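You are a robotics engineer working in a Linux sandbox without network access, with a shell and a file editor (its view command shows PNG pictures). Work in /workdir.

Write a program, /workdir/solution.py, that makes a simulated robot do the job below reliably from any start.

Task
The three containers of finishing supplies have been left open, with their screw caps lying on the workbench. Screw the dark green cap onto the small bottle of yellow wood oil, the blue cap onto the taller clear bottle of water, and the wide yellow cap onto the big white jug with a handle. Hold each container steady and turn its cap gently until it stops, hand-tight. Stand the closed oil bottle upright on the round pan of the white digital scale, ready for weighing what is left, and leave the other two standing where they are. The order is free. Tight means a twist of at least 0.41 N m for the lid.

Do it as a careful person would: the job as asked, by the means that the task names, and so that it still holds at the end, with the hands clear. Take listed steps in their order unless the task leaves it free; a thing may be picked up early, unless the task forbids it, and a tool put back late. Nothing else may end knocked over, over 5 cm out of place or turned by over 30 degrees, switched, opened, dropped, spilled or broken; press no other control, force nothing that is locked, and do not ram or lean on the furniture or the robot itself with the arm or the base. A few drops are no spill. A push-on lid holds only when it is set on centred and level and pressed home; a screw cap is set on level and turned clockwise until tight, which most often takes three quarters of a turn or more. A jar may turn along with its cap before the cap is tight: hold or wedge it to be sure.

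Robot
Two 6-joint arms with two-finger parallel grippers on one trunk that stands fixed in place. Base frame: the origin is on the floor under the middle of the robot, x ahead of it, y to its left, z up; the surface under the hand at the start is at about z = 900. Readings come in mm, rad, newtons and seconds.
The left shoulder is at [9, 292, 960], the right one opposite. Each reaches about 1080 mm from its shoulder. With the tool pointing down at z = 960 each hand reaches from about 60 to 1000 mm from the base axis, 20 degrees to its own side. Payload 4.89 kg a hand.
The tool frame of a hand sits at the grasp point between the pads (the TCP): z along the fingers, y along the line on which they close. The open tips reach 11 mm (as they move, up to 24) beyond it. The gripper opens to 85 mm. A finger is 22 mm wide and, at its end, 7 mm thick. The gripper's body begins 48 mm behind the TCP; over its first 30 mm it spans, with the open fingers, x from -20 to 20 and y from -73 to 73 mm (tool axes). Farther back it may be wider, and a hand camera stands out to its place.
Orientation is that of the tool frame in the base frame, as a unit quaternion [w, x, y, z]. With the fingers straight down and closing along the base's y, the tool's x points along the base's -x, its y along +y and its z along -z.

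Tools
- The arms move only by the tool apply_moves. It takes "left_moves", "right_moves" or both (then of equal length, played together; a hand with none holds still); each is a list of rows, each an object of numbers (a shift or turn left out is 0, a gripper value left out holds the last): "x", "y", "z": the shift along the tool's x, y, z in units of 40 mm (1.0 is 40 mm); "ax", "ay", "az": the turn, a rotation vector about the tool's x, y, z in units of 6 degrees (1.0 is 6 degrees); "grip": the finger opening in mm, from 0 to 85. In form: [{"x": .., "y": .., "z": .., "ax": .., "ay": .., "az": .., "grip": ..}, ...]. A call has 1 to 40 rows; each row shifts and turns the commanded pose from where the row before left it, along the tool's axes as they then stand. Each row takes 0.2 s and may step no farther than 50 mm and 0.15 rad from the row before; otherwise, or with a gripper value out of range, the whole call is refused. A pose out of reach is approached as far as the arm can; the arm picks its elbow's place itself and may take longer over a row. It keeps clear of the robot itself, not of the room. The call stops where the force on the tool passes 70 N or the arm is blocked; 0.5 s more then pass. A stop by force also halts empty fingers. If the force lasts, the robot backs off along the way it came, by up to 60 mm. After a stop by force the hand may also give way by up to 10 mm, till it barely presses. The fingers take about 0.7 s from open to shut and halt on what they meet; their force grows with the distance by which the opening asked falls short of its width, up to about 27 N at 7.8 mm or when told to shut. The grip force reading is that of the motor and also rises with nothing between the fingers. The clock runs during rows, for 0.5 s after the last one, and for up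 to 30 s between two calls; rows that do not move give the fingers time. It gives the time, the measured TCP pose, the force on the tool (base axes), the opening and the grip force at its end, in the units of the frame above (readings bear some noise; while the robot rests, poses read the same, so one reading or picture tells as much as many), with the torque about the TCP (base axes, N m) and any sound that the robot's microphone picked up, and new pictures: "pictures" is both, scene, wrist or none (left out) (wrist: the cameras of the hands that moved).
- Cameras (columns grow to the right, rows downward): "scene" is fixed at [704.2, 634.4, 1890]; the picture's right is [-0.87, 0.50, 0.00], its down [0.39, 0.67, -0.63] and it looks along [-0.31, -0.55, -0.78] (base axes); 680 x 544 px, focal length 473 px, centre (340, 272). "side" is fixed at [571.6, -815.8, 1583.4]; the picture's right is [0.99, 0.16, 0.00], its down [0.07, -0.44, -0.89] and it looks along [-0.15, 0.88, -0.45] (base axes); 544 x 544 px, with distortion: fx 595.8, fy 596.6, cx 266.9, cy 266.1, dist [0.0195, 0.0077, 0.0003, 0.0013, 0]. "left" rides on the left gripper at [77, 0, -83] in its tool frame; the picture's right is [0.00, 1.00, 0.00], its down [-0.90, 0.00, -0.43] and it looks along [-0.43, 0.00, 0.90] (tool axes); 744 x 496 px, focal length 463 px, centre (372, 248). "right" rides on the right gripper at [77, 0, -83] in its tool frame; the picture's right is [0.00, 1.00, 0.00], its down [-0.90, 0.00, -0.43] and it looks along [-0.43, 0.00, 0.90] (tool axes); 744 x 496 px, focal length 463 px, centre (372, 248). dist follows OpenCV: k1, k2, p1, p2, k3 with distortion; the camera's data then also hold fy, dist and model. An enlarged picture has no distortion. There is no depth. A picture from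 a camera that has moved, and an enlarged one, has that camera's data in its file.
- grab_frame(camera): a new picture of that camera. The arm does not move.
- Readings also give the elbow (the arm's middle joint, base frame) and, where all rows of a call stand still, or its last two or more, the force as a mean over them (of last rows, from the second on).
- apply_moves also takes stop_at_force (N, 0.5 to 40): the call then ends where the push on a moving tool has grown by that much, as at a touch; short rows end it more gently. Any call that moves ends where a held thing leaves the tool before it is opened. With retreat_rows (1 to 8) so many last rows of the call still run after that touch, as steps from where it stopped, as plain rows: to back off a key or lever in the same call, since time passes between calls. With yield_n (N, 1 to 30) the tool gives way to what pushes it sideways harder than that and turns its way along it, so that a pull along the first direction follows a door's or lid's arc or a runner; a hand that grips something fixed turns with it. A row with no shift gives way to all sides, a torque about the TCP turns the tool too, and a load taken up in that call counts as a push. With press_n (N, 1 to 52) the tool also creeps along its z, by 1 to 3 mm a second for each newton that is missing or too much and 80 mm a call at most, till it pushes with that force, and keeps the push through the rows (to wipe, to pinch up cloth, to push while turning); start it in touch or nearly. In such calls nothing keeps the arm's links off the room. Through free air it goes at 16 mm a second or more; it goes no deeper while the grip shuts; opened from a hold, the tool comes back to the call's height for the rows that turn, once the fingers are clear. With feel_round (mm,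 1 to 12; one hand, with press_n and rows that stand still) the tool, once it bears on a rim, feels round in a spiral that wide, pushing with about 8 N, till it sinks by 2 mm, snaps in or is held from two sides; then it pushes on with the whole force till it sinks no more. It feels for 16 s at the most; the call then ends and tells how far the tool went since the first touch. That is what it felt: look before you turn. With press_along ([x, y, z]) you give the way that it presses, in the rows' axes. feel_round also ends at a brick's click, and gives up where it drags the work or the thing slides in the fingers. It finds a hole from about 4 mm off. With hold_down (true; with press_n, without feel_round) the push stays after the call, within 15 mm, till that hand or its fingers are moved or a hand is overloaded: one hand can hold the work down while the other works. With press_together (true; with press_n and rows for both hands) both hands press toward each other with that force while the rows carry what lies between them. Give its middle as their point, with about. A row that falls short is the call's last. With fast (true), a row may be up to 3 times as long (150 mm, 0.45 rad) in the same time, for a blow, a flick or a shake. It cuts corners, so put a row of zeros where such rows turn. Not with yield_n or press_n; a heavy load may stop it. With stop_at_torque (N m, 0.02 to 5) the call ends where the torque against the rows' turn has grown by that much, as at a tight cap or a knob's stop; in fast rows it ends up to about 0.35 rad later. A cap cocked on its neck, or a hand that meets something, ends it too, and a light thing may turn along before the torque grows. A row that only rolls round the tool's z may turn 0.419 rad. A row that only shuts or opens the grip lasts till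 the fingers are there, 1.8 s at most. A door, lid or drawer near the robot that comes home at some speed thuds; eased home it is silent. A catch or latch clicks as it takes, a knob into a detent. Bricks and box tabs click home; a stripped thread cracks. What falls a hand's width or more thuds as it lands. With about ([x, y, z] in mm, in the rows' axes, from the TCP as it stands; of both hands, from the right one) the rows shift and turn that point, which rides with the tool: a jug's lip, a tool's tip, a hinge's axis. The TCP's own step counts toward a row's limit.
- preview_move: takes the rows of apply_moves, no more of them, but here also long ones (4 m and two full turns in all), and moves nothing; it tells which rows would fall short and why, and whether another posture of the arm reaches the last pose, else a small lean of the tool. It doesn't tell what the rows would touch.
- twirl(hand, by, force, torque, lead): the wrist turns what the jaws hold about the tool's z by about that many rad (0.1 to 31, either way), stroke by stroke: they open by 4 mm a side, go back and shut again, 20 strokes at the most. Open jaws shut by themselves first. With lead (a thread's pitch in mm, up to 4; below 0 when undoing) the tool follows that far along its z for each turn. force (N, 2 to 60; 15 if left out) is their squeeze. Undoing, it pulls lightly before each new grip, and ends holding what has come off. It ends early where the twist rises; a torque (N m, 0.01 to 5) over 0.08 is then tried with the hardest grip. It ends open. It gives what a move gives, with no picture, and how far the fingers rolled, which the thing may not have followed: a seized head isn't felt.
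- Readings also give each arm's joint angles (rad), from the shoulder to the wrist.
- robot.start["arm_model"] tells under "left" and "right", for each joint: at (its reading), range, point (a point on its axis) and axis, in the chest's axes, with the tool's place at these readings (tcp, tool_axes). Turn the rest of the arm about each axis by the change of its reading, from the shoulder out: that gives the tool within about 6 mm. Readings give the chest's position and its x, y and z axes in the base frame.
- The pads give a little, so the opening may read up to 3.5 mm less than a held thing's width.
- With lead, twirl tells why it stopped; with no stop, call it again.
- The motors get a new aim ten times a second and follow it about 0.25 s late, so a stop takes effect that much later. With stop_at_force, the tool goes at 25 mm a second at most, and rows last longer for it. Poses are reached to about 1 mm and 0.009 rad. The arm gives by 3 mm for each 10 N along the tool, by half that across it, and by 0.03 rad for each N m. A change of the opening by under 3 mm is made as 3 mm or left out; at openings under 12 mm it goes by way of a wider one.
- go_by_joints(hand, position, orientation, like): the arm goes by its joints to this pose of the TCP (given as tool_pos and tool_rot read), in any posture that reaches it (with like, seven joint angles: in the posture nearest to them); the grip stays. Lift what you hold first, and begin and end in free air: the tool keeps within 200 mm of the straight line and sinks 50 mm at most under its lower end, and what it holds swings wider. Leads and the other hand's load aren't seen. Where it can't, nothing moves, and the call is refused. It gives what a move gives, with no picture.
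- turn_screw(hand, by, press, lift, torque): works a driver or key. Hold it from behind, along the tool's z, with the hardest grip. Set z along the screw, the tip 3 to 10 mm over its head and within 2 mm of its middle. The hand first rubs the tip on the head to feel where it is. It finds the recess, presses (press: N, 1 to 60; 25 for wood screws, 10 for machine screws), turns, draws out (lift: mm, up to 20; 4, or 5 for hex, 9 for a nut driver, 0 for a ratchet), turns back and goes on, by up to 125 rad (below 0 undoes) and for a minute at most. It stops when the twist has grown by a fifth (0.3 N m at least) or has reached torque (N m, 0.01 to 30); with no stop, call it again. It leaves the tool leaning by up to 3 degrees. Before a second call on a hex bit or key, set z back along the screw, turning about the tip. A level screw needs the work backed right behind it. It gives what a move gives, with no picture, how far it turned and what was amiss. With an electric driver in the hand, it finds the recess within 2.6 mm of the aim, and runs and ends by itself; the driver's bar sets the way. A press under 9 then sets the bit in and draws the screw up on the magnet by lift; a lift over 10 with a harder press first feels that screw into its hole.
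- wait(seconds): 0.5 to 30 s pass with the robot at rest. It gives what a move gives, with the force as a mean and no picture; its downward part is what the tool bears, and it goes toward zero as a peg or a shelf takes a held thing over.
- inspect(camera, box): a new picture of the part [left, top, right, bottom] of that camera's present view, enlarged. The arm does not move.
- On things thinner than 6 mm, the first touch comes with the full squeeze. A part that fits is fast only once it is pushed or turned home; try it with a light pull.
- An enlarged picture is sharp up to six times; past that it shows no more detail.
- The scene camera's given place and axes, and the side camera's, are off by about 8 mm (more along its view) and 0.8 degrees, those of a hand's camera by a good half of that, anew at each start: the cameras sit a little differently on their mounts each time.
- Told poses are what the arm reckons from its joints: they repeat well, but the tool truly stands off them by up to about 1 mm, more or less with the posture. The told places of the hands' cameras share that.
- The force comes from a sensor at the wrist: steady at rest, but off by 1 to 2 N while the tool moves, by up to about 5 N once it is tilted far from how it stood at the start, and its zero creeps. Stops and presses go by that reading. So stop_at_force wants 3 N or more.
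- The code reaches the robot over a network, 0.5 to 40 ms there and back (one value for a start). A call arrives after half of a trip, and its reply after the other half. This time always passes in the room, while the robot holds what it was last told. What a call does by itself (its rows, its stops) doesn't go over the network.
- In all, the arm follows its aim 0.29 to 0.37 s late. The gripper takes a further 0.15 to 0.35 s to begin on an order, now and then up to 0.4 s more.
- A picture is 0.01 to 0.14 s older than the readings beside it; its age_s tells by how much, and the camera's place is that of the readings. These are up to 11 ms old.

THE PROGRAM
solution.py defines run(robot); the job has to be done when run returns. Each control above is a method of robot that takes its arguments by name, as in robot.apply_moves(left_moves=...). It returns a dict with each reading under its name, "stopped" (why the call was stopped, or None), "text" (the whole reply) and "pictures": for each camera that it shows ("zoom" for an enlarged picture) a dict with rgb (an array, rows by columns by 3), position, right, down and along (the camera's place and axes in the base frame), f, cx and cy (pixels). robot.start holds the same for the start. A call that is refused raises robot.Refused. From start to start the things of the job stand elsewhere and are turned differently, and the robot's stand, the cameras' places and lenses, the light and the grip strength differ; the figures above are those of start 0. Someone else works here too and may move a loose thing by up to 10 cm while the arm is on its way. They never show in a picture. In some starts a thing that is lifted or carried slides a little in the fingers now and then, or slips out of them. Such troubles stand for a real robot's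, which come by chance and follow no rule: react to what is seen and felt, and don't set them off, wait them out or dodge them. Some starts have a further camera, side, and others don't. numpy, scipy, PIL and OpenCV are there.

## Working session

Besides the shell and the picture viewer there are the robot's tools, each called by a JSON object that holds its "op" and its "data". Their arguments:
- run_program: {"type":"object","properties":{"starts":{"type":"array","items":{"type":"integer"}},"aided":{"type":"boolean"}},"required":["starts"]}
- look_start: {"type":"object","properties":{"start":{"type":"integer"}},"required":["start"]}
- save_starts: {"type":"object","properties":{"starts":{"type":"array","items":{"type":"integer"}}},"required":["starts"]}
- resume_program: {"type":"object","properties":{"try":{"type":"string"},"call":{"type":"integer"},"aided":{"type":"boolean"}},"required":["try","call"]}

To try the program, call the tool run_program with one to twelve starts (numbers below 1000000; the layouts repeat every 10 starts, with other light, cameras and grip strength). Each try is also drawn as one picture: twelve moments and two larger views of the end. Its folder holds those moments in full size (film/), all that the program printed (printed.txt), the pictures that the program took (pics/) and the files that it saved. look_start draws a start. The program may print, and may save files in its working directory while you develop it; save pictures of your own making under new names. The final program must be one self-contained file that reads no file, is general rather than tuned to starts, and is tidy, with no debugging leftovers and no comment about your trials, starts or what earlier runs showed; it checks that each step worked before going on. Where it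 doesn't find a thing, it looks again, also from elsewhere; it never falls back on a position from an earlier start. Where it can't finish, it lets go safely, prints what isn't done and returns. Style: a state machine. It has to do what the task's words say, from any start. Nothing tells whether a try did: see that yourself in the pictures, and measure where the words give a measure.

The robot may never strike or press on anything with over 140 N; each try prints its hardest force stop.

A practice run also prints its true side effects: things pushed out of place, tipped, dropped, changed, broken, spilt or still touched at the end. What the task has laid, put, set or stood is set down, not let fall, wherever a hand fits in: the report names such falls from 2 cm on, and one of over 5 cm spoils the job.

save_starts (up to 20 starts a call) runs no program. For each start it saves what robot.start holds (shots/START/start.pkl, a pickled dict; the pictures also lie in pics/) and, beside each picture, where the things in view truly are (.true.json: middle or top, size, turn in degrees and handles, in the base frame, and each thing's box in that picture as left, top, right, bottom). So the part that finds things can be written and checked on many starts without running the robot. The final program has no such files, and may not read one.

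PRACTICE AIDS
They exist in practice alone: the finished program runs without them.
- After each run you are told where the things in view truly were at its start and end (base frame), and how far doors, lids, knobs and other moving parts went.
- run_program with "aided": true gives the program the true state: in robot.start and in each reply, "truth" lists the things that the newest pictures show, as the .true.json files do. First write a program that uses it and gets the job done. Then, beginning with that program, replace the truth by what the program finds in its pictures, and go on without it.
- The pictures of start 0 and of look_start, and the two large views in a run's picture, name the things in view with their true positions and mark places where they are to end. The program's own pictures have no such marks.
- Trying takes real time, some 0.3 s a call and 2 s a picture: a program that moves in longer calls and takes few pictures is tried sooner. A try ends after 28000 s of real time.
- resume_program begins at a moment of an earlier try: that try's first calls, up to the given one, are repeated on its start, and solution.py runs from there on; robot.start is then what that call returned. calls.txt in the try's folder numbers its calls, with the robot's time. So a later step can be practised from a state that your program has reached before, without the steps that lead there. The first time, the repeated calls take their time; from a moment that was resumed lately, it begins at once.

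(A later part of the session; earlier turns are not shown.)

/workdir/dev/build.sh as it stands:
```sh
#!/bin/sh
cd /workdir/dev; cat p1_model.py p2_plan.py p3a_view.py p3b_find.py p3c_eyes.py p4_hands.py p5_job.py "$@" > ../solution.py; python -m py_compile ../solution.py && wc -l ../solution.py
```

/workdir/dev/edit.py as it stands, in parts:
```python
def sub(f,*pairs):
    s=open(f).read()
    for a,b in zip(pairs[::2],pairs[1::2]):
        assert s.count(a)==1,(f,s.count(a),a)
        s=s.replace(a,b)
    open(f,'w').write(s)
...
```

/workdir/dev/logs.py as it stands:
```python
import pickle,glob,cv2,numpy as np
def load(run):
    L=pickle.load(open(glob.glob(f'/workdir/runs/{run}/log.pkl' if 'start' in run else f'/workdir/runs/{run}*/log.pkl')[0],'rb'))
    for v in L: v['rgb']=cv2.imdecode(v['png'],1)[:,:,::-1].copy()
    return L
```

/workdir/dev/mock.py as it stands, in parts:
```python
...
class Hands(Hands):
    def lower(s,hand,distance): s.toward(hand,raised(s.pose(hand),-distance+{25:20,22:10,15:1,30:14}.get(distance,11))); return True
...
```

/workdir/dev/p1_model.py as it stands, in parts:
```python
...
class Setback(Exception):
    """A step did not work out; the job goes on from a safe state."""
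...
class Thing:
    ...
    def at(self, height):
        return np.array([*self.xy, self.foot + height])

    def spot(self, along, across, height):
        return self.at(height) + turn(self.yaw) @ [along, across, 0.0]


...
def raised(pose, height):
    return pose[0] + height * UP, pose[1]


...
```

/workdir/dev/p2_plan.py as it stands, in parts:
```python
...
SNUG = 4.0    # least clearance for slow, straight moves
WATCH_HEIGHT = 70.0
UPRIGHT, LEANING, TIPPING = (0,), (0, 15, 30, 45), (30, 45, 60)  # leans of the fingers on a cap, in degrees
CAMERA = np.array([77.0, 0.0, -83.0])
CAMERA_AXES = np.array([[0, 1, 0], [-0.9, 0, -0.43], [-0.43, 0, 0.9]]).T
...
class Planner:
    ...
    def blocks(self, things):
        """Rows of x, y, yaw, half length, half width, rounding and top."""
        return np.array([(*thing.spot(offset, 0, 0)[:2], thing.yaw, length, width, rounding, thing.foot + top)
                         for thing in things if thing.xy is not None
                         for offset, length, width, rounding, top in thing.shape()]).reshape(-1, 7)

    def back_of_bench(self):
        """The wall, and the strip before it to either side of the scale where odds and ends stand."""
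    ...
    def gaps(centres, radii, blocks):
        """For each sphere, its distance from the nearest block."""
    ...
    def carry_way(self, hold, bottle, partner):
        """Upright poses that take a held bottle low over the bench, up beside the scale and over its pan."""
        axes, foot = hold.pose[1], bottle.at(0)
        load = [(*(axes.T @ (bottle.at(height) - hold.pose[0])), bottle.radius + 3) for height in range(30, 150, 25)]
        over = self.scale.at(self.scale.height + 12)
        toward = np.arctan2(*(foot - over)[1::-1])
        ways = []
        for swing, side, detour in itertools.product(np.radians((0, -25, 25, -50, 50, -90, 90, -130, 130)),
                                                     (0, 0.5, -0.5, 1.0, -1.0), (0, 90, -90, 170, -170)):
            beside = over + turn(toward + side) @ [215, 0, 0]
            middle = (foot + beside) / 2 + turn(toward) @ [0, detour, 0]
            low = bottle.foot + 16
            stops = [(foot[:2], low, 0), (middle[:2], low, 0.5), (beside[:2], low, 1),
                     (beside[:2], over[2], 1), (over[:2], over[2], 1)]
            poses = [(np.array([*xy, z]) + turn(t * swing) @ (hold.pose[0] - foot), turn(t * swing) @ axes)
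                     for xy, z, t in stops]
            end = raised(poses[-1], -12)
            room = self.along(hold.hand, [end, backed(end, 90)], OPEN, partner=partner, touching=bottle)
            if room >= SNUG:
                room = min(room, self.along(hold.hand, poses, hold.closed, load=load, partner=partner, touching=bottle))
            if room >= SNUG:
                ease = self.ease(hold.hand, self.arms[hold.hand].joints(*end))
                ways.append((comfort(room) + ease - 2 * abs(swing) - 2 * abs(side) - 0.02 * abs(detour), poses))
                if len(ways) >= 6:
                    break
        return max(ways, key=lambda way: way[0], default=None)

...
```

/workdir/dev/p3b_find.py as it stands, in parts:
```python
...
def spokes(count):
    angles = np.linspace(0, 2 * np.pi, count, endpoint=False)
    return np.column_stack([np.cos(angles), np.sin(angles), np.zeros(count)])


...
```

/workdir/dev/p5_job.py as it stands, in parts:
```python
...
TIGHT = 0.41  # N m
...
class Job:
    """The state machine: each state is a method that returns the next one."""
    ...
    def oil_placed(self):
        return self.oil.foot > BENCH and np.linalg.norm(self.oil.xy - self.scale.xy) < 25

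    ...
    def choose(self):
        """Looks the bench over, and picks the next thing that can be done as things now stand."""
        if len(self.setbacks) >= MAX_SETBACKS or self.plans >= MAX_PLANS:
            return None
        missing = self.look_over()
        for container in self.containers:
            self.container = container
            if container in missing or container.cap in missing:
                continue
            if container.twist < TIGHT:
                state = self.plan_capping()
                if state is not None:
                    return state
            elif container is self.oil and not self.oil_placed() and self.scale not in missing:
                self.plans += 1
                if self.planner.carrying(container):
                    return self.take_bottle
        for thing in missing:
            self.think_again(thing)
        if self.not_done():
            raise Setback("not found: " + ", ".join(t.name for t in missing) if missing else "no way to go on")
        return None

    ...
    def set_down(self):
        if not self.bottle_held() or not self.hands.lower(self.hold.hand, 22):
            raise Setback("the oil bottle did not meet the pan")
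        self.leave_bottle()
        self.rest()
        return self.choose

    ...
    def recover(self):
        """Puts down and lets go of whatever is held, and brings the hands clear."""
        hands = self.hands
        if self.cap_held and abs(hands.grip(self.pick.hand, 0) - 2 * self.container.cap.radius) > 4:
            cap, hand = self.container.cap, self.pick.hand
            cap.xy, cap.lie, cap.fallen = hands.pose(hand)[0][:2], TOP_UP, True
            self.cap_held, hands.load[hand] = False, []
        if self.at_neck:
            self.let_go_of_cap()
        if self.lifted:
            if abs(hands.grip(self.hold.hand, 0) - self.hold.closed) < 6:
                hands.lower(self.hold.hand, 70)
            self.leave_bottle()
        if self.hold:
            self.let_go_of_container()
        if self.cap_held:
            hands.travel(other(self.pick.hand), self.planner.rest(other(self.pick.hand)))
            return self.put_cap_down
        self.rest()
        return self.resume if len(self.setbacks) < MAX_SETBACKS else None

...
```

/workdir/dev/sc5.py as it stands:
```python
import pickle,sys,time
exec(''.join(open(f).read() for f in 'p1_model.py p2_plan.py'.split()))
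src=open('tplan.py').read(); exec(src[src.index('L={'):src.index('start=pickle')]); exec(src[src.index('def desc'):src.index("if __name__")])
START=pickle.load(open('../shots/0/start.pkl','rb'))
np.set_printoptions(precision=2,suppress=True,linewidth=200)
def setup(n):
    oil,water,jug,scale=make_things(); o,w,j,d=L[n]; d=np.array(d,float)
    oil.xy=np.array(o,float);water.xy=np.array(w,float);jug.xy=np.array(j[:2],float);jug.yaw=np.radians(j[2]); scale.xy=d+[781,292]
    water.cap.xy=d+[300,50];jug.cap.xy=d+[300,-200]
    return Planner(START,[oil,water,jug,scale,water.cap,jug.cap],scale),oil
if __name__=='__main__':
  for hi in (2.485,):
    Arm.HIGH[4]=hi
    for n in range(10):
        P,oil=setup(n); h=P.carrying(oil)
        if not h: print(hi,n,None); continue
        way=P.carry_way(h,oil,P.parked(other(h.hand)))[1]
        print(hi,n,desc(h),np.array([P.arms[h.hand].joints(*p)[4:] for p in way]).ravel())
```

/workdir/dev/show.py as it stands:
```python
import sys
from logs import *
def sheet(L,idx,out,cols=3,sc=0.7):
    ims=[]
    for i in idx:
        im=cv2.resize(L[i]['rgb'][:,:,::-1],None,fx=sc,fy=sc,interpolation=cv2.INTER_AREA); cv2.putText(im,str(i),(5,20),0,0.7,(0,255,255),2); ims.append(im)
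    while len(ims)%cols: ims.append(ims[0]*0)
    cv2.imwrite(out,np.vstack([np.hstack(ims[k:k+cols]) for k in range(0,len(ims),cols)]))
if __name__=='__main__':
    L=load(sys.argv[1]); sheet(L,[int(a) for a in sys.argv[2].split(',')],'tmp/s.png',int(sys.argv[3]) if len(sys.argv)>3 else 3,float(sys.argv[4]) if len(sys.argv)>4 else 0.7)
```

```bash
cd /workdir/dev; python ev.py 023_start66 48 70; grep -n "set_cap" /workdir/runs/023_start66/trace.txt | cut -c1-330 | sed -n 8,40p
```

```text
48 l [589, 163, 1131] let_go oil?[588, 162]
49 r [420, -130, 1350] look_over -sca oil?[588, 163] wat?[626, -103] -jug bluC?[399, 100] yelC?[400, -150]
50 r [520, -330, 1350] look_over -sca jug?[565, -378]
51 l [650, 330, 1350] look_over sca?[880, 341]
52 l [649, 199, 1040] ready_hold oil?[589, 162]
53 l [689, 231, 1021] carry_bottle -sca
54 r [420, -130, 1350] look_over -sca -oil wat?[626, -103] -jug bluC?[399, 100] yelC?[400, -150]
55 l [650, 330, 1351] look_over sca?[880, 341] oil?[878, 341] -jug
56 r [520, -330, 1350] look_over jug?[564, -378]
57 r [400, 100, 1000] fetch_cap bluC?[400, 100]
58 r [400, 100, 954] fetch_cap bluC?[400, 100]
59 r [648, -91, 1166] ready_hold wat?[626, -103]
60 r [648, -91, 1166] ready_hold wat?[626, -103]
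61 r [648, -91, 1166] set_cap wat?[626, -104]
62 r [520, -230, 1350] look_over -sca -oil wat?[628, -100] jug?[565, -379] bluC?[519, 43] -yelC
63 l [650, 330, 1350] look_over sca?[880, 341] oil?[878, 341] -yelC
64 r [331, -330, 1350] look_over yelC?[400, -149]
65 r [519, 43, 1000] fetch_cap bluC?[519, 43]
66 r [519, 43, 953] fetch_cap bluC?[519, 42]
67 r [650, -88, 1166] ready_hold wat?[627, -101]
68 r [650, -88, 1166] ready_hold wat?[627, -101]
69 r [650, -88, 1166] set_cap wat?[627, -101]
291:564.9 l move<set_cap n3 p[587.6, 163.8, 1092.2] q6 -0.003 F[-0.1, -0.2, 0.2] T-0.01 w48.4/0.1  
399:768.5 r travel<set_cap n7 p[626.6, -103.5, 1158.8] q6 -1.045 F[-0.6, 0.3, 0.8] T0.01 w33.2/34.5  
400:769.4 r move<travel<set_cap n1 p[625.6, -103.7, 1157.8] q6 -1.047 F[-1.0, -0.1, 0.1] T0.0 w33.2/34.9  
401:770.4 r move<travel<set_cap n1 p[626.3, -103.7, 1139.4] q6 -1.047 F[-1.9, 0.7, 1.2] T0.03 w33.2/35.3  
402:771.7 r move<set_cap n3 p[625.9, -103.5, 1122.1] q6 -1.047 F[-1.1, 0.0, 0.8] T0.0 w33.2/34.7  
403:773.6 r lower<set_cap n12 p[626.3, -104.1, 1111.6] q6 -1.047 F[0.2, -0.6, 1.3] T0.02 w33.2/34.7 stopped in row 7 (right hand): the force on the tool changed by as much as was asked; the commanded pose now lies on the  {'stopped in row 7 (right hand)': "the force on the tool changed by as much as was asked; the commanded pose
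404:790.9 r set_cap n5 p[627.3, -98.2, 1112.2] q6 -1.012 F[-0.6, -9.3, 8.8] T-0.04 w33.2/34.7   {'the right tool went since the first touch': [1.1, 5.4, 0.5]}
405:807.8 r set_cap n5 p[623.1, -106.1, 1112.0] q6 -1.059 F[2.6, -0.2, 7.2] T-0.03 w33.2/34.8   {'the right tool went since the first touch': [-3.9, -7.8, -0.3]}
450:896.7 r travel<set_cap n7 p[627.6, -101.2, 1159.0] q6 -1.049 F[-1.0, 0.2, 1.3] T0.01 w33.6/34.6  
451:897.6 r move<travel<set_cap n1 p[626.5, -101.3, 1158.2] q6 -1.047 F[-0.9, 0.1, 0.7] T0.02 w33.6/34.6  
452:898.5 r move<travel<set_cap n1 p[627.1, -100.5, 1138.3] q6 -1.047 F[-0.7, 0.2, 0.5] T0.01 w33.6/35.0  
453:899.9 r move<set_cap n2 p[626.7, -101.4, 1123.1] q6 -1.049 F[-1.2, 0.7, 0.7] T0.01 w33.6/34.2  
454:902.5 r lower<set_cap n12 p[627.6, -101.4, 1103.5] q6 -1.047 F[0.1, -1.1, 1.5] T0.02 w33.6/34.1 stopped in row 10 (right hand): the force on the tool changed by as much as was asked; the commanded pose now lies on th  {'stopped in row 10 (right hand)': "the force on the tool changed by as much as was asked; the commanded pos
455:903.8 r grip<set_cap n1 p[627.6, -101.4, 1103.6] q6 -1.047 F[-0.2, -0.4, 1.6] T0.02 w48.4/0.0  
456:905.1 r move<set_cap n3 p[627.2, -101.6, 1131.2] q6 -1.047 F[-1.5, -0.9, -0.3] T0.0 w48.4/0.1  
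533:1037.8 r travel<set_cap n2 p[564.7, -378.1, 1238.8] q6 -1.052 F[-0.9, 0.2, 0.7] T0.0 w47.2/34.4  
534:1038.8 r move<travel<set_cap n1 p[564.7, -377.9, 1238.9] q6 -1.047 F[-0.7, -0.1, -0.1] T0.0 w47.2/34.3  
535:1039.9 r move<travel<set_cap n2 p[564.9, -378.2, 1217.7] q6 -1.047 F[-0.9, 0.5, 1.0] T0.03 w47.2/34.7  
536:1041.2 r move<set_cap n2 p[565.0, -377.2, 1203.2] q6 -1.051 F[-1.1, 0.5, 1.0] T0.0 w47.2/34.5  
537:1043.0 r lower<set_cap n15 p[564.9, -377.5, 1193.3] q6 -1.051 F[-1.7, 0.2, 0.1] T0.02 w47.2/34.2 stopped in row 6 (right hand): the force on the tool changed by as much as was asked; the commanded pose now lies on the  {'stopped in row 6 (right hand)': "the force on the tool changed by as much as was asked; the commanded pos
538:1061.3 r set_cap n5 p[563.6, -378.9, 1178.0] q6 -1.042 F[12.4, 2.4, 5.4] T0.02 w47.2/34.8   {'the right tool went since the first touch': [-1.1, -0.1, 0.1]}
539:1063.5 r grip<set_cap n1 p[564.6, -378.3, 1177.9] q6 -1.04 F[-0.9, 0.7, 0.4] T0.01 w62.0/0.1  
540:1064.8 r move<set_cap n3 p[560.1, -379.4, 1203.5] q6 -1.033 F[-1.2, -0.3, 0.1] T0.0 w62.0/0.0  
```

```bash
cd /workdir/dev; python show.py 023_start66 58,59,61,66,67,69 3 0.75; sed -n 385,403p /workdir/runs/023_start66/trace.txt | cut -c1-170; sed -n 406,425p /workdir/runs/023_start66/trace.txt | cut -c1-170
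```

```text
734.0 r grip<fetch_cap n1 p[330.2, -330.0, 1350.4] q6 -0.166 F[-0.6, 0.5, 0.5] T0.0 w52.0/0.0  
738.9 r travel<fetch_cap n21 p[397.6, 100.7, 1001.8] q6 -0.005 F[-0.5, -0.3, 1.0] T0.01 w52.0/0.1  
739.8 r move<travel<fetch_cap n1 p[399.8, 99.9, 1000.3] q6 -0.017 F[-1.2, 0.1, 0.8] T-0.01 w52.0/0.1  
742.5 r move<fetch_cap n4 p[399.9, 99.8, 954.0] q6 -0.01 F[-0.5, 0.2, 1.6] T0.02 w52.0/0.0  
744.5 r move<fetch_cap n6 p[399.9, 99.3, 925.8] q6 -0.012 F[-0.6, -0.3, 1.3] T0.02 w52.0/0.1  
746.0 r grip<fetch_cap n1 p[399.9, 99.4, 924.8] q6 -0.012 F[-0.6, 0.4, 1.3] T0.01 w33.2/34.6  
747.9 r move<fetch_cap n6 p[400.0, 99.2, 1000.2] q6 -0.012 F[-1.5, -0.2, 0.7] T0.0 w33.2/35.0  
751.0 r travel<watch<ready_hold<steady_container n11 p[646.7, -90.8, 1165.9] q6 -0.209 F[-1.5, -0.7, 0.8] T0.0 w33.2/35.1  
751.9 r move<travel<watch<ready_hold<steady_container n1 p[647.6, -90.9, 1165.7] q6 -0.211 F[-1.0, 0.3, 0.4] T0.0 w33.2/34.9  
757.4 l travel<ready_hold<steady_container n23 p[678.6, -39.3, 1043.7] q6 -2.423 F[-1.7, -0.9, -1.2] T0.12 w85.2/0.0  
758.3 l move<travel<ready_hold<steady_container n1 p[679.9, -39.7, 1045.0] q6 -2.412 F[-2.1, -1.5, -1.4] T0.09 w85.2/0.2  
759.2 l move<take_hold<steady_container n1 p[679.9, -39.4, 1045.2] q6 -2.423 F[-1.6, -1.6, -1.6] T0.04 w85.2/0.0  
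764.0 l move<take_hold<steady_container n20 p[630.4, -98.2, 984.5] q6 -2.313 F[-0.8, -1.1, -2.0] T0.0 w85.2/0.0  
766.2 l grip<take_hold<steady_container n1 p[630.5, -98.3, 984.6] q6 -2.313 F[-1.0, -1.2, 1.8] T-0.04 w71.2/34.9  
768.5 r travel<set_cap n7 p[626.6, -103.5, 1158.8] q6 -1.045 F[-0.6, 0.3, 0.8] T0.01 w33.2/34.5  
769.4 r move<travel<set_cap n1 p[625.6, -103.7, 1157.8] q6 -1.047 F[-1.0, -0.1, 0.1] T0.0 w33.2/34.9  
770.4 r move<travel<set_cap n1 p[626.3, -103.7, 1139.4] q6 -1.047 F[-1.9, 0.7, 1.2] T0.03 w33.2/35.3  
771.7 r move<set_cap n3 p[625.9, -103.5, 1122.1] q6 -1.047 F[-1.1, 0.0, 0.8] T0.0 w33.2/34.7  
773.6 r lower<set_cap n12 p[626.3, -104.1, 1111.6] q6 -1.047 F[0.2, -0.6, 1.3] T0.02 w33.2/34.7 stopped in row 7 (right hand): the force on the tool changed by as much as
808.7 r grip<recover n1 p[623.1, -106.1, 1111.9] q6 -1.059 F[2.5, -0.3, 6.9] T-0.04 w33.2/34.2  
810.4 r move<let_go_of_cap<recover n5 p[622.8, -105.8, 1177.8] q6 -1.059 F[-0.9, 0.8, 0.0] T0.0 w33.2/34.2  
811.8 l grip<let_go_of_container<recover n1 p[630.3, -97.7, 984.5] q6 -2.314 F[-1.4, -1.3, -1.2] T0.07 w85.2/0.1  
814.5 l move<let_go_of_container<recover n10 p[678.4, -41.4, 1044.4] q6 -2.421 F[-2.0, -1.5, -2.3] T0.09 w85.2/0.0  
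819.9 l travel<recover n23 p[331.7, 330.3, 1351.5] q6 -0.171 F[0.7, -1.1, 0.5] T0.01 w85.2/0.0  
820.8 l move<travel<recover n1 p[329.8, 330.0, 1350.4] q6 -0.161 F[0.8, -0.6, 0.2] T0.02 w85.2/0.1  
823.2 r travel<put_cap_down n7 p[518.0, 42.6, 1089.4] q6 -0.204 F[-1.0, -0.1, 0.3] T0.0 w33.2/35.4  
824.3 r travel<put_cap_down n2 p[518.3, 41.9, 1019.2] q6 -0.206 F[-0.8, 0.2, 1.3] T0.0 w33.2/35.2  
825.2 r move<travel<put_cap_down n1 p[518.2, 43.0, 1019.2] q6 -0.206 F[-0.9, 0.2, 1.4] T0.01 w33.2/34.8  
827.2 r move<put_cap_down n6 p[519.0, 42.3, 939.8] q6 -0.206 F[-0.4, -0.2, 0.4] T0.01 w33.2/34.9  
828.9 r lower<put_cap_down n7 p[519.3, 42.1, 933.0] q6 -0.202 F[-0.7, 0.1, 2.0] T0.03 w33.2/34.9 stopped in row 6 (right hand): the force on the tool changed by as much a
830.4 r grip<put_cap_down n1 p[519.3, 42.1, 933.0] q6 -0.202 F[-0.8, 0.0, 1.6] T0.03 w52.0/0.0  
832.3 r move<put_cap_down n6 p[518.2, 41.9, 1019.1] q6 -0.206 F[-0.7, 0.1, 0.7] T-0.01 w52.0/0.1  
833.2 l move<travel<rest<put_cap_down n1 p[329.9, 330.1, 1350.4] q6 -0.161 F[0.6, -0.6, 0.0] T0.03 w85.2/0.1  
837.8 r travel<rest<put_cap_down n19 p[329.0, -329.9, 1349.5] q6 -0.18 F[-0.8, -0.4, 0.5] T-0.01 w52.0/0.0  
838.7 r move<travel<rest<put_cap_down n1 p[329.9, -330.6, 1349.6] q6 -0.164 F[0.0, -0.8, 0.6] T0.01 w52.0/0.1  
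840.2 r grip<rest<put_cap_down n1 p[329.9, -330.6, 1349.6] q6 -0.164 F[0.1, -0.5, 0.4] T0.02 w85.2/0.1  
841.4 l move<travel<look_over<choose n1 p[329.8, 330.4, 1349.6] q6 -0.169 F[0.6, -1.9, -0.4] T0.02 w85.2/0.0  
843.5 r travel<view_from<look_over<choose n7 p[519.6, -230.0, 1349.4] q6 0.124 F[-0.8, -1.3, 0.8] T0.03 w85.2/0.0  
844.4 r move<travel<view_from<look_over<choose n1 p[520.4, -230.1, 1349.5] q6 0.113 F[-0.7, -1.1, 0.8] T0.02 w85.2/0.1  
```

View /workdir/dev/tmp/s.png

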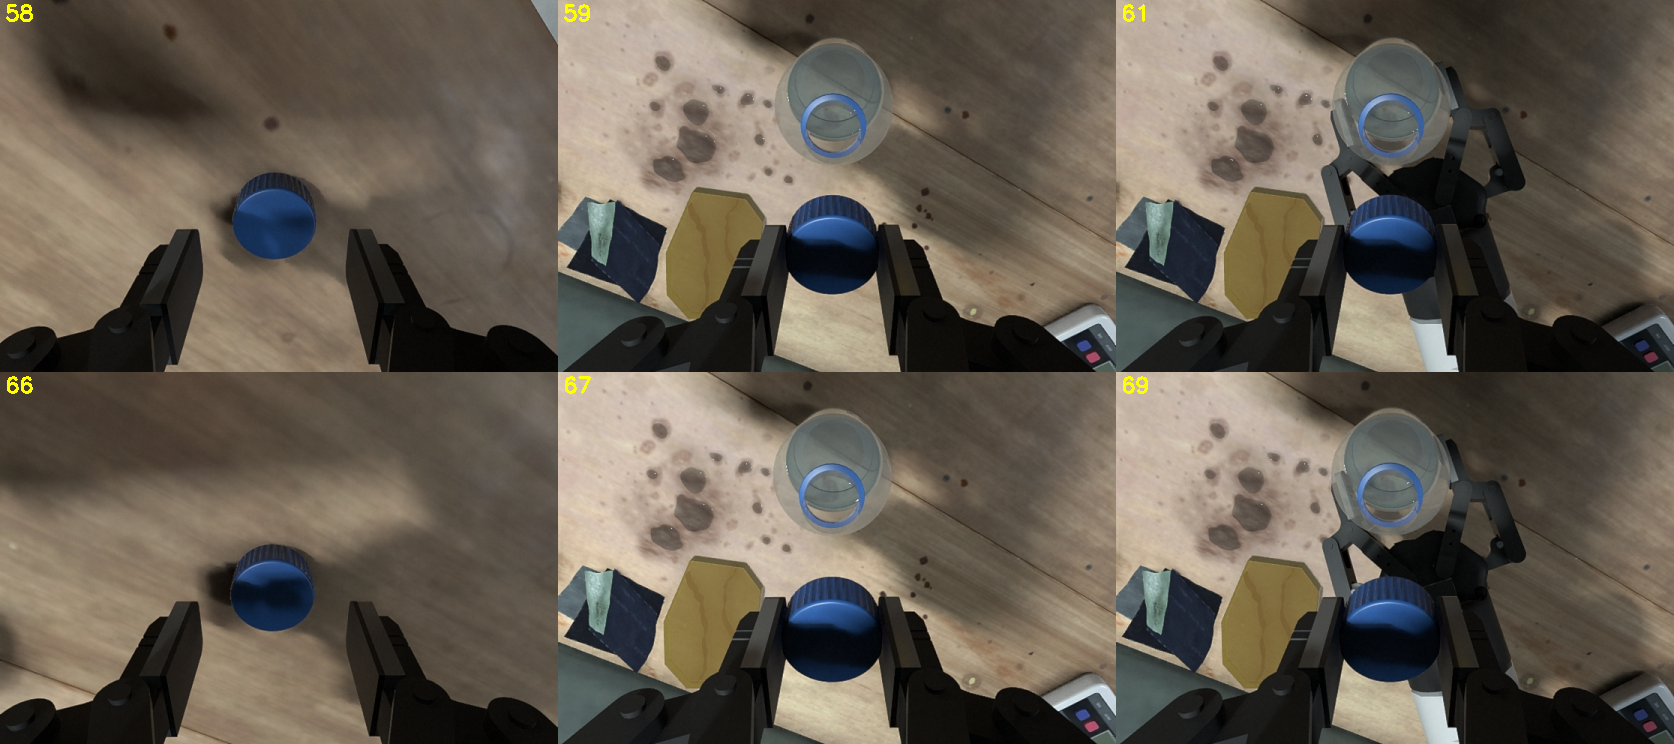

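```bash
cd /workdir/dev; cat scan.py; ls /workdir/runs | tail -70 | tr '\n' ' '; ls /workdir/shots | head -30 | tr '\n' ' '; ls /workdir/shots/3 /workdir/shots/3/pics
```

```text
import pickle,glob,re,sys,numpy as np
for d in sorted(glob.glob('../runs/*/log.pkl')):
    run=d.split('/')[2]
    if run[:3]<sys.argv[1]: continue
    L=pickle.load(open(d,'rb')); out=[]
    for i,v in enumerate(L):
        for n,r in v.get('found',{}).items():
            b=v['belief'][n][0]
            k=[j for j,c in enumerate(('green','blue','yellow')) if c in n]
            fallen=bool(k) and 'lies' in v and v['lies'][k[0]][1]
            if r is not None and b is not None and np.linalg.norm(r[0]-b)>12 and not fallen: out.append(f'{i}:{n}:{np.linalg.norm(r[0]-b):.0f}')
    T=open(d.replace('log.pkl','trace.txt')).read().splitlines(); z=lambda l:float(re.search(r'p\[.*?, .*?, (.*?)\]',l).group(1))
    s=''
    for j,l in enumerate(T):
        if 'grip<take_hold<take_bottle' in l: z0=z(l); w=re.search(r'w[\d.]+/[\d.]+',l).group(0)
        if 'lower<carry_bottle' in l: s+=f' bench {z(l)-z0:.1f}'
        if 'lower<set_down' in l: s+=f' pan {z(l)-z0-37:.1f} {w}'
    print(run,s,out or '', 'slips %d'%sum('held thing left' in l for l in T) if any('held thing left' in l for l in T) else '')
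002_start0 003_start0 004_start0 005_start0 006_start0 007_start0 008_start9 009_start9 010_start0 011_start0 012_start0 012_start3 012_start5 013_start20 013_start23 013_start24 014_start30 014_start34 015_start31 015_start32 015_start33 015_start35 015_start36 016_start37 016_start38 016_start39 016_start40 016_start41 016_start42 016_start43 016_start44 016_start45 016_start46 016_start47 016_start48 017_start50 017_start51 017_start52 017_start53 017_start54 017_start55 018_start0 019_start0 020_start0 021_start0 022_start56 022_start57 022_start58 022_start59 022_start60 022_start61 023_start62 023_start63 023_start64 023_start65 023_start66 023_start67 023_start68 023_start69 023_start70 023_start71 023_start72 023_start73 0 1 10 11 12 13 14 15 16 17 18 19 2 3 4 5 6 7 8 9 /workdir/shots/3:
pics
start.pkl

/workdir/shots/3/pics:
000_left.json
000_left.png
000_left.true.json
000_right.json
000_right.png
000_right.true.json
000_scene.json
000_scene.png
000_scene.true.json
000_side.json
000_side.png
000_side.true.json
```

```bash
cd /workdir/dev; cat > moved.py <<'E'
import pickle,glob,json,numpy as np,sys
for d in sorted(glob.glob('../runs/*/log.pkl')):
    run=d.split('/')[2]
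    if run[:3]<sys.argv[1]: continue
    s=int(run.split('start')[1])%10
    T=[]
    for f in glob.glob(f'../shots/{s}/pics/*.true.json'):
        j=json.load(open(f)); j=j if isinstance(j,list) else j.get('things',j)
        T+=[(t['name'],np.array(t.get('centre',t.get('top')))[:2]) for t in j]
    L=pickle.load(open(d,'rb')); first={}
    for v in L:
        for n,r in v.get('found',{}).items():
            if r is not None and n not in first: first[n]=r[0]
    out=[]
    for n,p in first.items():
        k=min(T,key=lambda t:np.linalg.norm(t[1]-p)); e=np.linalg.norm(k[1]-p)
        if e>(14 if n!='jug' else 30): out.append(f'{n}:{e:.0f}')
    print(run,out,end='; ')
E
python moved.py 014
```

```text
014_start30 []; 014_start34 ['dark green cap:153', 'blue cap:103']; 015_start31 ['blue cap:92']; 015_start32 []; 015_start33 []; 015_start35 []; 015_start36 ['dark green cap:222']; 016_start37 []; 016_start38 ['yellow cap:231']; 016_start39 []; 016_start40 []; 016_start41 ['blue cap:94']; 016_start42 []; 016_start43 []; 016_start44 ['dark green cap:156', 'blue cap:102']; 016_start45 []; 016_start46 ['dark green cap:223']; 016_start47 []; 016_start48 ['yellow cap:235']; 017_start50 []; 017_start51 ['blue cap:92']; 017_start52 []; 017_start53 []; 017_start54 ['dark green cap:155', 'blue cap:102']; 017_start55 []; 022_start56 ['dark green cap:221']; 022_start57 []; 022_start58 ['yellow cap:233']; 022_start59 []; 022_start60 []; 022_start61 ['blue cap:90']; 023_start62 []; 023_start63 []; 023_start64 ['dark green cap:155', 'blue cap:102']; 023_start65 []; 023_start66 ['dark green cap:219']; 023_start67 []; 023_start68 ['yellow cap:232']; 023_start69 []; 023_start70 []; 023_start71 ['blue cap:94']; 023_start72 []; 023_start73 []; 
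```

```bash
cd /workdir/dev; python scan.py 014 | awk '{printf "%s | ", $0} NR%2==0{print ""}' | cut -c1-200; cat mock.py | head -120
```

```text
014_start30  bench 0.1 pan 1.1 w59.1/35.9   | 014_start34  bench -0.2 pan 0.6 w59.2/40.6   | 
015_start31  bench 0.0 pan 0.7 w59.3/24.0   | 015_start32  bench -0.4 pan 0.8 w58.9/44.8   | 
015_start33  bench 4.2 pan 4.9 w57.6/29.1   | 015_start35  bench 0.2 pan 0.9 w58.0/21.9   | 
015_start36  bench 0.7 pan 1.6 w58.0/24.6   | 016_start37  bench -0.2 pan 1.1 w59.1/40.5   | 
016_start38  bench -0.1 pan 0.7 w58.9/35.4   | 016_start39  bench 0.3 pan 0.8 w59.2/39.4   | 
016_start40  bench 0.3 pan 1.4 w58.8/33.6   | 016_start41  bench 0.0 pan 0.8 w59.6/44.2   | 
016_start42  bench 0.7 pan 1.7 w59.1/42.3   | 016_start43  bench 0.3 pan 1.2 w57.8/26.7  slips 1 | 
016_start44  bench 0.3 pan 1.0 w59.1/40.1   | 016_start45  bench 0.0 pan 1.1 w58.0/27.1  slips 1 | 
016_start46  bench 0.3 pan 1.6 w58.1/23.1   | 016_start47  bench 0.3 pan 1.1 w59.7/25.0   | 
016_start48  bench 0.2 pan 1.4 w59.5/25.4   | 017_start50    | 
017_start51  bench 0.9 pan 1.9 w59.6/30.4 ['38:water bottle:50'] slips 1 | 017_start52  bench 0.8 pan 1.4 w58.8/25.9   | 
017_start53  bench 0.2 pan 1.3 w58.1/31.3   | 017_start54    | 
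017_start55  bench 0.1 pan 1.1 w58.0/43.6   | 022_start56  bench 0.5 pan 1.7 w58.0/22.5   | 
022_start57  bench 0.1 pan 1.2 w57.7/36.4   | 022_start58  bench 0.3 pan 1.1 w59.1/43.3 ['35:yellow cap:14']  | 
022_start59  bench 0.3 pan 0.8 w58.3/40.4   | 022_start60  bench 0.6 pan 1.5 w59.0/26.9  slips 6 | 
022_start61  bench 0.4 pan 1.5 w59.5/37.8  slips 1 | 023_start62  bench -0.3 pan 1.1 w58.4/24.1  slips 2 | 
023_start63  bench 0.2 pan 0.6 w59.2/31.6   | 023_start64  bench 0.1 pan 1.0 w58.9/35.2   | 
023_start65  bench 0.5 pan 1.7 w59.7/41.2   | 023_start66  bench 0.1 pan 0.8 w57.6/34.7  slips 3 | 
023_start67  bench 0.6 pan 8.1 w58.0/24.6   | 023_start68  bench 0.1 pan 0.8 w59.7/41.1   | 
023_start69  bench 0.2 pan 1.2 w58.8/28.5   | 023_start70  bench 0.1 pan 0.8 w59.3/37.8   | 
023_start71  bench 0.5 pan 2.3 w59.5/26.0   | 023_start72  bench 2.5 pan 8.8 w58.4/38.7   | 
023_start73  bench 0.5 pan 1.5 w59.2/31.4  slips 1 | 
"""Kinematic stand-in for the robot: tests the job's planning on layouts with moved things."""
import os,pickle,time,sys,copy,io,contextlib
exec(''.join(open(f).read() for f in 'p1_model.py p2_plan.py p3a_view.py p3b_find.py p3c_eyes.py p4_hands.py p5_job.py'.split()))
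src=open('tplan.py').read(); exec(src[src.index('L={'):src.index('start=pickle')]); exec(src[src.index('def desc'):src.index("if __name__")])
START=pickle.load(open('../shots/0/start.pkl','rb'))
class Mock:
    class Refused(Exception): pass
    def __init__(s,layout,seed,moves):
        s.rng=np.random.default_rng(seed); s.start=dict(START); s.r=dict(START); s.calls=s.rows=s.pics=0; s.least=(99,''); s.notes=[]
        oil,water,jug,scale=make_things(); o,w,j,d=layout; d=np.array(d,float)
        oil.xy=np.array(o,float);water.xy=np.array(w,float);jug.xy=np.array(j[:2],float);jug.yaw=np.radians(j[2])
        scale.xy=d+[781,292]; oil.cap.xy=d+[330,270];water.cap.xy=d+[300,50];jug.cap.xy=d+[300,-200]; s.d=d
        s.T={t.name:t for t in (oil,water,jug,scale,oil.cap,water.cap,jug.cap)}; s.P=Planner(START,list(s.T.values()),scale)
        s.pose={h:(np.array(START[h+'_tool_pos']),Rotation.from_quat(np.roll(START[h+'_tool_rot'],-1)).as_matrix()) for h in HANDS}
        s.q={h:s.P.arms[h].joints(*s.pose[h]) for h in HANDS}
        s.tomove=list(s.rng.choice([n for n in s.T if n!='scale'],moves,replace=False)); s.job=None
    def shove(s,t):
        others=[x for x in s.T.values() if x is not t]
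        for _ in range(200):
            a=s.rng.uniform(0,7); xy=t.xy+s.rng.uniform(40,100)*np.array([np.cos(a),np.sin(a)]); new=replace(t,xy=xy,yaw=t.yaw+s.rng.uniform(-.3,.3)*(t.name=='jug'))
            ring=np.array([new.spot(u,v,10) for u in (-85,0,85) for v in (-59,0,59)]) if t.name=='jug' else new.at(10)+t.radius*spokes(12)
            if s.P.gaps(ring,0,s.P.blocks(others)).min()<15 or ring[:,0].min()<200+s.d[0] or ring[:,0].max()>720+s.d[0] or ring[:,1].min()<-495+s.d[1]: continue
            if min(s.P.gaps(*s.P.arms[h].spheres(s.q[h],85),s.P.blocks([new])).min() for h in HANDS)<20: continue
            t.xy,t.yaw=new.xy,new.yaw; s.notes.append(f'moved {t.name} to {xy.round()} {np.degrees(t.yaw):.0f}'); return
    def apply_moves(s,left_moves=None,right_moves=None,**o):
        h='left' if left_moves else 'right'; s.calls+=1; stopped=None; job=s.job
        for row in left_moves or right_moves:
            s.rows+=1; d=40*np.array([row.get(k,0) for k in 'xyz']); a=np.radians(6*np.array([row.get(k,0) for k in ('ax','ay','az')]))
            if np.linalg.norm(d)>50 or np.linalg.norm(a)>0.15 and not (abs(a[2])<0.419 and np.linalg.norm(a[:2])+np.linalg.norm(d)==0): raise s.Refused('row too long')
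            p,R=s.pose[h]; new=(p+R@d,R@Rotation.from_rotvec(a).as_matrix())
            lo,hi=Arm.LOW,Arm.HIGH; Arm.LOW,Arm.HIGH=lo-.06,hi+.06; q=s.P.arms[h].joints(*new); Arm.LOW,Arm.HIGH=lo,hi
            if q is None: stopped='out of reach'; break
            s.pose[h],s.q[h]=new,q
            if 'grip' in row: s.r[h+'_grip_width']=row['grip']
            c=job.container
            for n in list(s.tomove):
                t=s.T[n]
                if c is not None and n in (c.name,c.cap.name) and t.xy is not None and job.hold is None and np.linalg.norm(new[0]-t.at(t.height))<s.rng.uniform(100,300): s.tomove.remove(n); s.shove(t)
            near=[t for t in s.T.values() if t.xy is not None and c is not None and t.name in (c.name,c.cap.name)]
            near=min(near,key=lambda t:np.linalg.norm(t.at(t.height/2)-new[0]),default=None)
            if job.hold is not None and c is job.oil and c.twist>0 and job.hold.hand==h: near=s.T['oil bottle']
            room=s.P.clearance(h,q,s.r[h+'_grip_width'],partner=s.P.arms[other(h)].spheres(s.q[other(h)],s.r[other(h)+'_grip_width']),touching=near)[0]
            if room<s.least[0]: s.least=(room,[f.f_code.co_name for f in frames()][2:6])
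        s.r.update({h+'_tool_pos':s.pose[h][0].copy(),h+'_tool_rot':np.roll(Rotation.from_matrix(s.pose[h][1]).as_quat(),1),h+'_joint angles':np.insert(s.q[h],2,0),'stopped':stopped})
        if o.get('hold_down'): s.r[h+'_wrist_force']=[0,0,22]
        elif 'grip' not in row: s.r[h+'_wrist_force']=[0,0,0]
        return dict(s.r)
def frames():
    f=sys._getframe(2)
    while f: yield f; f=f.f_back
class Eyes:
    def __init__(s,hands): s.h=hands; s.m=hands.robot
    def view(s,hand): s.m.pics+=1; return hand,s.h.pose(hand)
    def calibrate(s,*a): pass
    def confirm(s,thing,view): return None
    def locate_fallen(s,thing,view,flat):
        t=s.m.T[thing.name]; r=s.locate(thing,view,t.lie==ON_SIDE)
        return r and (r[0],t.yaw if t.lie==ON_SIDE and s.m.rng.random()<.5 or abs(wrapped(t.yaw-thing.yaw))<1.5 and t.lie==ON_SIDE else r[1],t.lie)
    def locate(s,thing,view,lying=False):
        if (getattr(s.m.T[thing.name],'lie',0)==ON_SIDE)!=lying: return None
        t=s.m.T[thing.name]; pose=view[1]
        if t.xy is None or abs(t.foot-thing.foot)>1: return None
        ray=t.at(thing.mark().height)-pose[0]-pose[1]@CAMERA; r,d,z=ray@pose[1]@CAMERA_AXES; m=thing.mark().radius*.7
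        if z<0 or (abs(r)+m)/z>.8 or (m-d)/z>.53 or (d+m)/z>(.53 if (abs(r)+m)/z<.32 else .22) or np.hypot(*ray[:2])/-ray[2]>(1.1 if z>200 else 1.7): return None
        line=np.linspace(t.at(thing.mark().height),pose[0]+pose[1]@CAMERA,30)
        if s.m.P.gaps(line,0,s.m.P.blocks([x for x in s.m.T.values() if x is not t and x.name!='scale'])).min()<0: return None
        return t.xy+s.m.rng.normal(0,.4,2),(t.yaw+s.m.rng.normal(0,.02)) if t.name=='jug' else thing.yaw+wrapped(2*(t.yaw-thing.yaw))/2 if lying else thing.yaw
class Hands(Hands):
    def lower(s,hand,distance): s.toward(hand,raised(s.pose(hand),-distance+{25:20,22:10,15:1,30:14}.get(distance,11))); return True
    def grip(s,hand,opening):
        job=s.robot.job; names=[f.f_code.co_name for f in frames()]; T=s.robot.T
        if opening==0 and 'take_hold' in names: opening=job.hold.closed
        elif opening==0 and 'ready_hold' not in names:
            c=T[job.container.cap.name]; opening=2*c.radius
            if 'fetch_cap' in names: s.robot.axis=s.pose(hand)[1].T@turn(c.yaw)@[np.sin(c.lie*np.pi/2),0,np.cos(c.lie*np.pi/2)]; c.xy=None
        elif 'put_cap_down' in names and job.cap_held:
            c=T[job.container.cap.name]; p,R=s.pose(hand); c.xy=(p+R@np.array(s.load[hand][0][:3]))[:2]; a=R@s.robot.axis
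            c.lie=int(round(np.arccos(np.clip(a[2],-1,1))/(np.pi/2))); c.yaw=np.arctan2(a[1],a[0]); s.robot.notes.append('cap put at %s lie %d'%(c.xy.round(),c.lie))
        elif 'set_down' in names: T['oil bottle'].xy,T['oil bottle'].foot=T['scale'].xy,937
        return super().grip(hand,opening)
MOCK=[0]; FALL=int(os.environ.get('FALL',0))
class Job(Job):
    def tighten(s):
        h,p=s.capping.hand,s.capping; s.robot.notes.append(f"{s.container.name[:3]}:{h[0]}{abs(np.degrees(p.first_roll-p.last_roll)):.0f} {desc(p.hold)}")
        s.hands.move(h,s.over_neck()); n=12; s.hands.play(h,[{'az':abs(np.degrees(p.last_roll-p.first_roll))/6/n}]*n); s.container.twist=.6; return s.let_go
    def set_down(s):
        s.robot.notes.append('carry '+desc(s.hold)); return super().set_down()
def trial(layout,seed,moves):
    m=Mock(L[layout],seed,moves); m.job=job=Job(m); MOCK[0]=m
    if FALL:
        c=job.containers[seed%3].cap; c.fallen=True; t=m.T[c.name]; t.xy=m.T[m.rng.choice(['oil bottle','water bottle','jug'])].xy; m.shove(t); m.shove(t); t.lie=int(m.rng.integers(1,3)); t.yaw=m.rng.uniform(0,7); m.notes.append(f'moved: fell, lie {t.lie}')
    t=time.process_time(); out=io.StringIO()
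    with contextlib.redirect_stdout(out): job.run()
    return not job.not_done(),m,time.process_time()-t,[l for l in out.getvalue().splitlines() if l.startswith('Setback')]
def one(a):
    ok,m,t,sb=trial(*a); short={}
    for l in sb: short[l[11:]]=short.get(l[11:],0)+1
    return ok,m.least[0],len(sb),f"{a} {'ok' if ok else 'FAIL'} cpu {t:.0f} calls {m.calls} rows {m.rows} pics {m.pics} least {m.least[0]:.0f} {m.least[1] if m.least[0]<0 else ''} {short or ''}",m.notes
if __name__=='__main__':
    from multiprocessing import Pool
    moves,n0,n1=map(int,sys.argv[1:4]); R=[]
    with Pool(2) as pool:
        for ok,least,n,line,notes in pool.imap(one,[(i%10,i,moves) for i in range(n0,n1)]):
            R.append(ok)
            if len(sys.argv)>4 or not ok or least<-3 or n>2: print(line); print('      ',' | '.join(notes if len(sys.argv)>4 else [x for x in notes if x[:5] in('moved','cap p')]),flush=True)
    print(sum(R),'of',len(R))
```

```bash
cd /workdir/dev; cat edit.py; cat drop.py; python - <<'E'
from edit import *
sub('p2_plan.py','WATCH_HEIGHT = 70.0\n','WATCH_HEIGHT = 70.0\nOVER_PAN = 24.0  # leaves room for a bottle that slides in the fingers\n',
 'self.scale.at(self.scale.height + 12)','self.scale.at(self.scale.height + OVER_PAN)',
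 'raised(poses[-1], -12)','raised(poses[-1], -OVER_PAN)')
sub('p5_job.py','self.hands.lower(self.hold.hand, 22)','self.hands.lower(self.hold.hand, OVER_PAN + 10)',
 'hands.lower(self.hold.hand, 70)','hands.lower(self.hold.hand, self.scale.height + OVER_PAN + 20)',
 '''raise Setback("not found: " + ", ".join(t.name for t in missing) if missing else "no way to go on")''',
 '''raise Setback("no way to go on" + "".join(f"; the {thing.name} is not found" for thing in missing))''')
sub('mock.py','22:10,','34:10,')
E
export OMP_NUM_THREADS=1 OPENBLAS_NUM_THREADS=1; python sc5.py | tail -12
```

```text
def sub(f,*pairs):
    s=open(f).read()
    for a,b in zip(pairs[::2],pairs[1::2]):
        assert s.count(a)==1,(f,s.count(a),a)
        s=s.replace(a,b)
    open(f,'w').write(s)
def between(f,a,b,new):
    s=open(f).read(); i=s.index(a); j=s.index(b,i) if b else len(s)
    open(f,'w').write(s[:i]+new+s[j:])

# ---- development only: let each cap fall once
_steady = Job.steady_container
def _steady_drop(self):
    done = self.__dict__.setdefault('_dropped', set())
    if self.cap_held and self.container.name not in done:
        done.add(self.container.name)
        rng = np.random.default_rng(int(self.hands.reading['clock'] * 1000)); hand = self.pick.hand
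        for _ in range(500):
            pos = np.array([*self.planner.places(20)[rng.integers(len(self.planner.places(20)))], BENCH + rng.uniform(90, 200)])
            pose = pos, aimed(rng.uniform(-3.1, 3.1), np.radians(rng.uniform(-15, 35)), rng.random() < 0.5)
            if self.planner.along(hand, [pose, raised(pose, 100)], **self.hands.context(hand)) > 30 and \
               self.planner.gaps(np.array([[*pos[:2], BENCH + 10]]), 0, self.planner.blocks(self.things))[0] > 50:
                break
        self.hands.travel(hand, pose); self.hands.grip(hand, 70); self.hands.play(hand, [{}] * 5)
        print('dropped', self.container.cap.name, 'from', pose[0].round())
        raise Setback('test drop')
    return _steady(self)
_steady_drop.__name__ = 'steady_container'
Job.steady_container = _steady_drop
MAX_SETBACKS = 12
2.485 0 left az180 dip38 h72 up grip s31 [ 1.31  0.21  1.84 -0.22  2.34 -0.85  2.34 -0.85  2.44 -1.17]
2.485 1 left az-140 dip38 h72 up grip s31 [ 1.09  0.42  1.81 -0.19  2.46 -1.29  2.46 -1.29  2.46 -1.28]
2.485 2 left az-160 dip38 h72 up grip s32 [ 1.31  0.21  2.07 -0.44  2.42 -2.03  2.42 -2.03  2.47 -1.74]
2.485 3 left az80 dip38 h72 up grip s22 [ 2.44 -1.17  2.46 -1.31  2.47 -1.78  2.47 -1.78  2.38 -2.17]
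2.485 4 left az140 dip38 h72 up grip s31 [ 1.73 -0.13  2.24 -0.67  2.46 -1.85  2.46 -1.85  2.35 -2.27]
2.485 5 left az-150 dip38 h72 up grip s29 [ 1.31  0.21  1.92 -0.29  2.45 -1.24  2.45 -1.24  2.48 -1.57]
2.485 6 left az-160 dip38 h72 up grip s31 [1.24 0.27 0.71 1.15 1.1  2.73 1.1  2.73 0.99 2.61]
2.485 7 left az-120 dip38 h72 up grip s30 [0.83 0.79 0.67 1.7  1.06 2.69 1.06 2.69 1.03 2.65]
2.485 8 left az-70 dip38 h72 up grip s24 [0.77 2.21 0.74 2.1  0.94 2.53 0.94 2.53 0.83 2.36]
2.485 9 left az-120 dip38 h72 up grip s30 [0.84 0.77 0.66 1.64 1.01 2.63 1.01 2.63 1.05 2.67]
```

```bash
cd /workdir/dev; cat > shift.py <<'E'

# ---- development only: believe a thing up to 10 cm from where it is, as if it had been moved
_over = Job.look_over
def _over_shift(self):
    missing = _over(self)
    if self.resume != self.choose:
        return missing
    done = self.__dict__.setdefault('_shifted', set())
    rng = np.random.default_rng(int(self.hands.reading['clock'] * 1000))
    todo = [c for c in self.containers if c.twist < TIGHT or c is self.oil and not self.oil_placed()]
    if not todo:
        return missing
    c = todo[0]; key = c.name, c.twist >= TIGHT
    if key in done or c in missing:
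        return missing
    done.add(key)
    t = c if c.twist >= TIGHT or rng.random() < 0.65 else c.cap
    others = [x for x in self.things if x is not t]
    for _ in range(300):
        a = rng.uniform(0, 7); xy = t.xy + rng.uniform(35, 100) * np.array([np.cos(a), np.sin(a)])
        new = replace(t, xy=xy, yaw=t.yaw + rng.uniform(-.3, .3) * (t.name == 'jug'))
        ring = np.array([new.spot(u, v, 10) for u in (-85, 0, 85) for v in (-59, 0, 59)]) if t.name == 'jug' else new.at(10) + t.radius * spokes(12)
        if self.planner.gaps(ring, 0, np.vstack([self.planner.blocks(others), self.planner.back_of_bench()])).min() > 15 and ring[:, 0].min() > 260:
            print('shifted', t.name, (xy - t.xy).round()); t.xy, t.yaw = new.xy, new.yaw
            break
    return missing
Job.look_over = _over_shift
MAX_SETBACKS = 12
E
./build.sh dbg.py shift.py
```

```text
1709 ../solution.py
```

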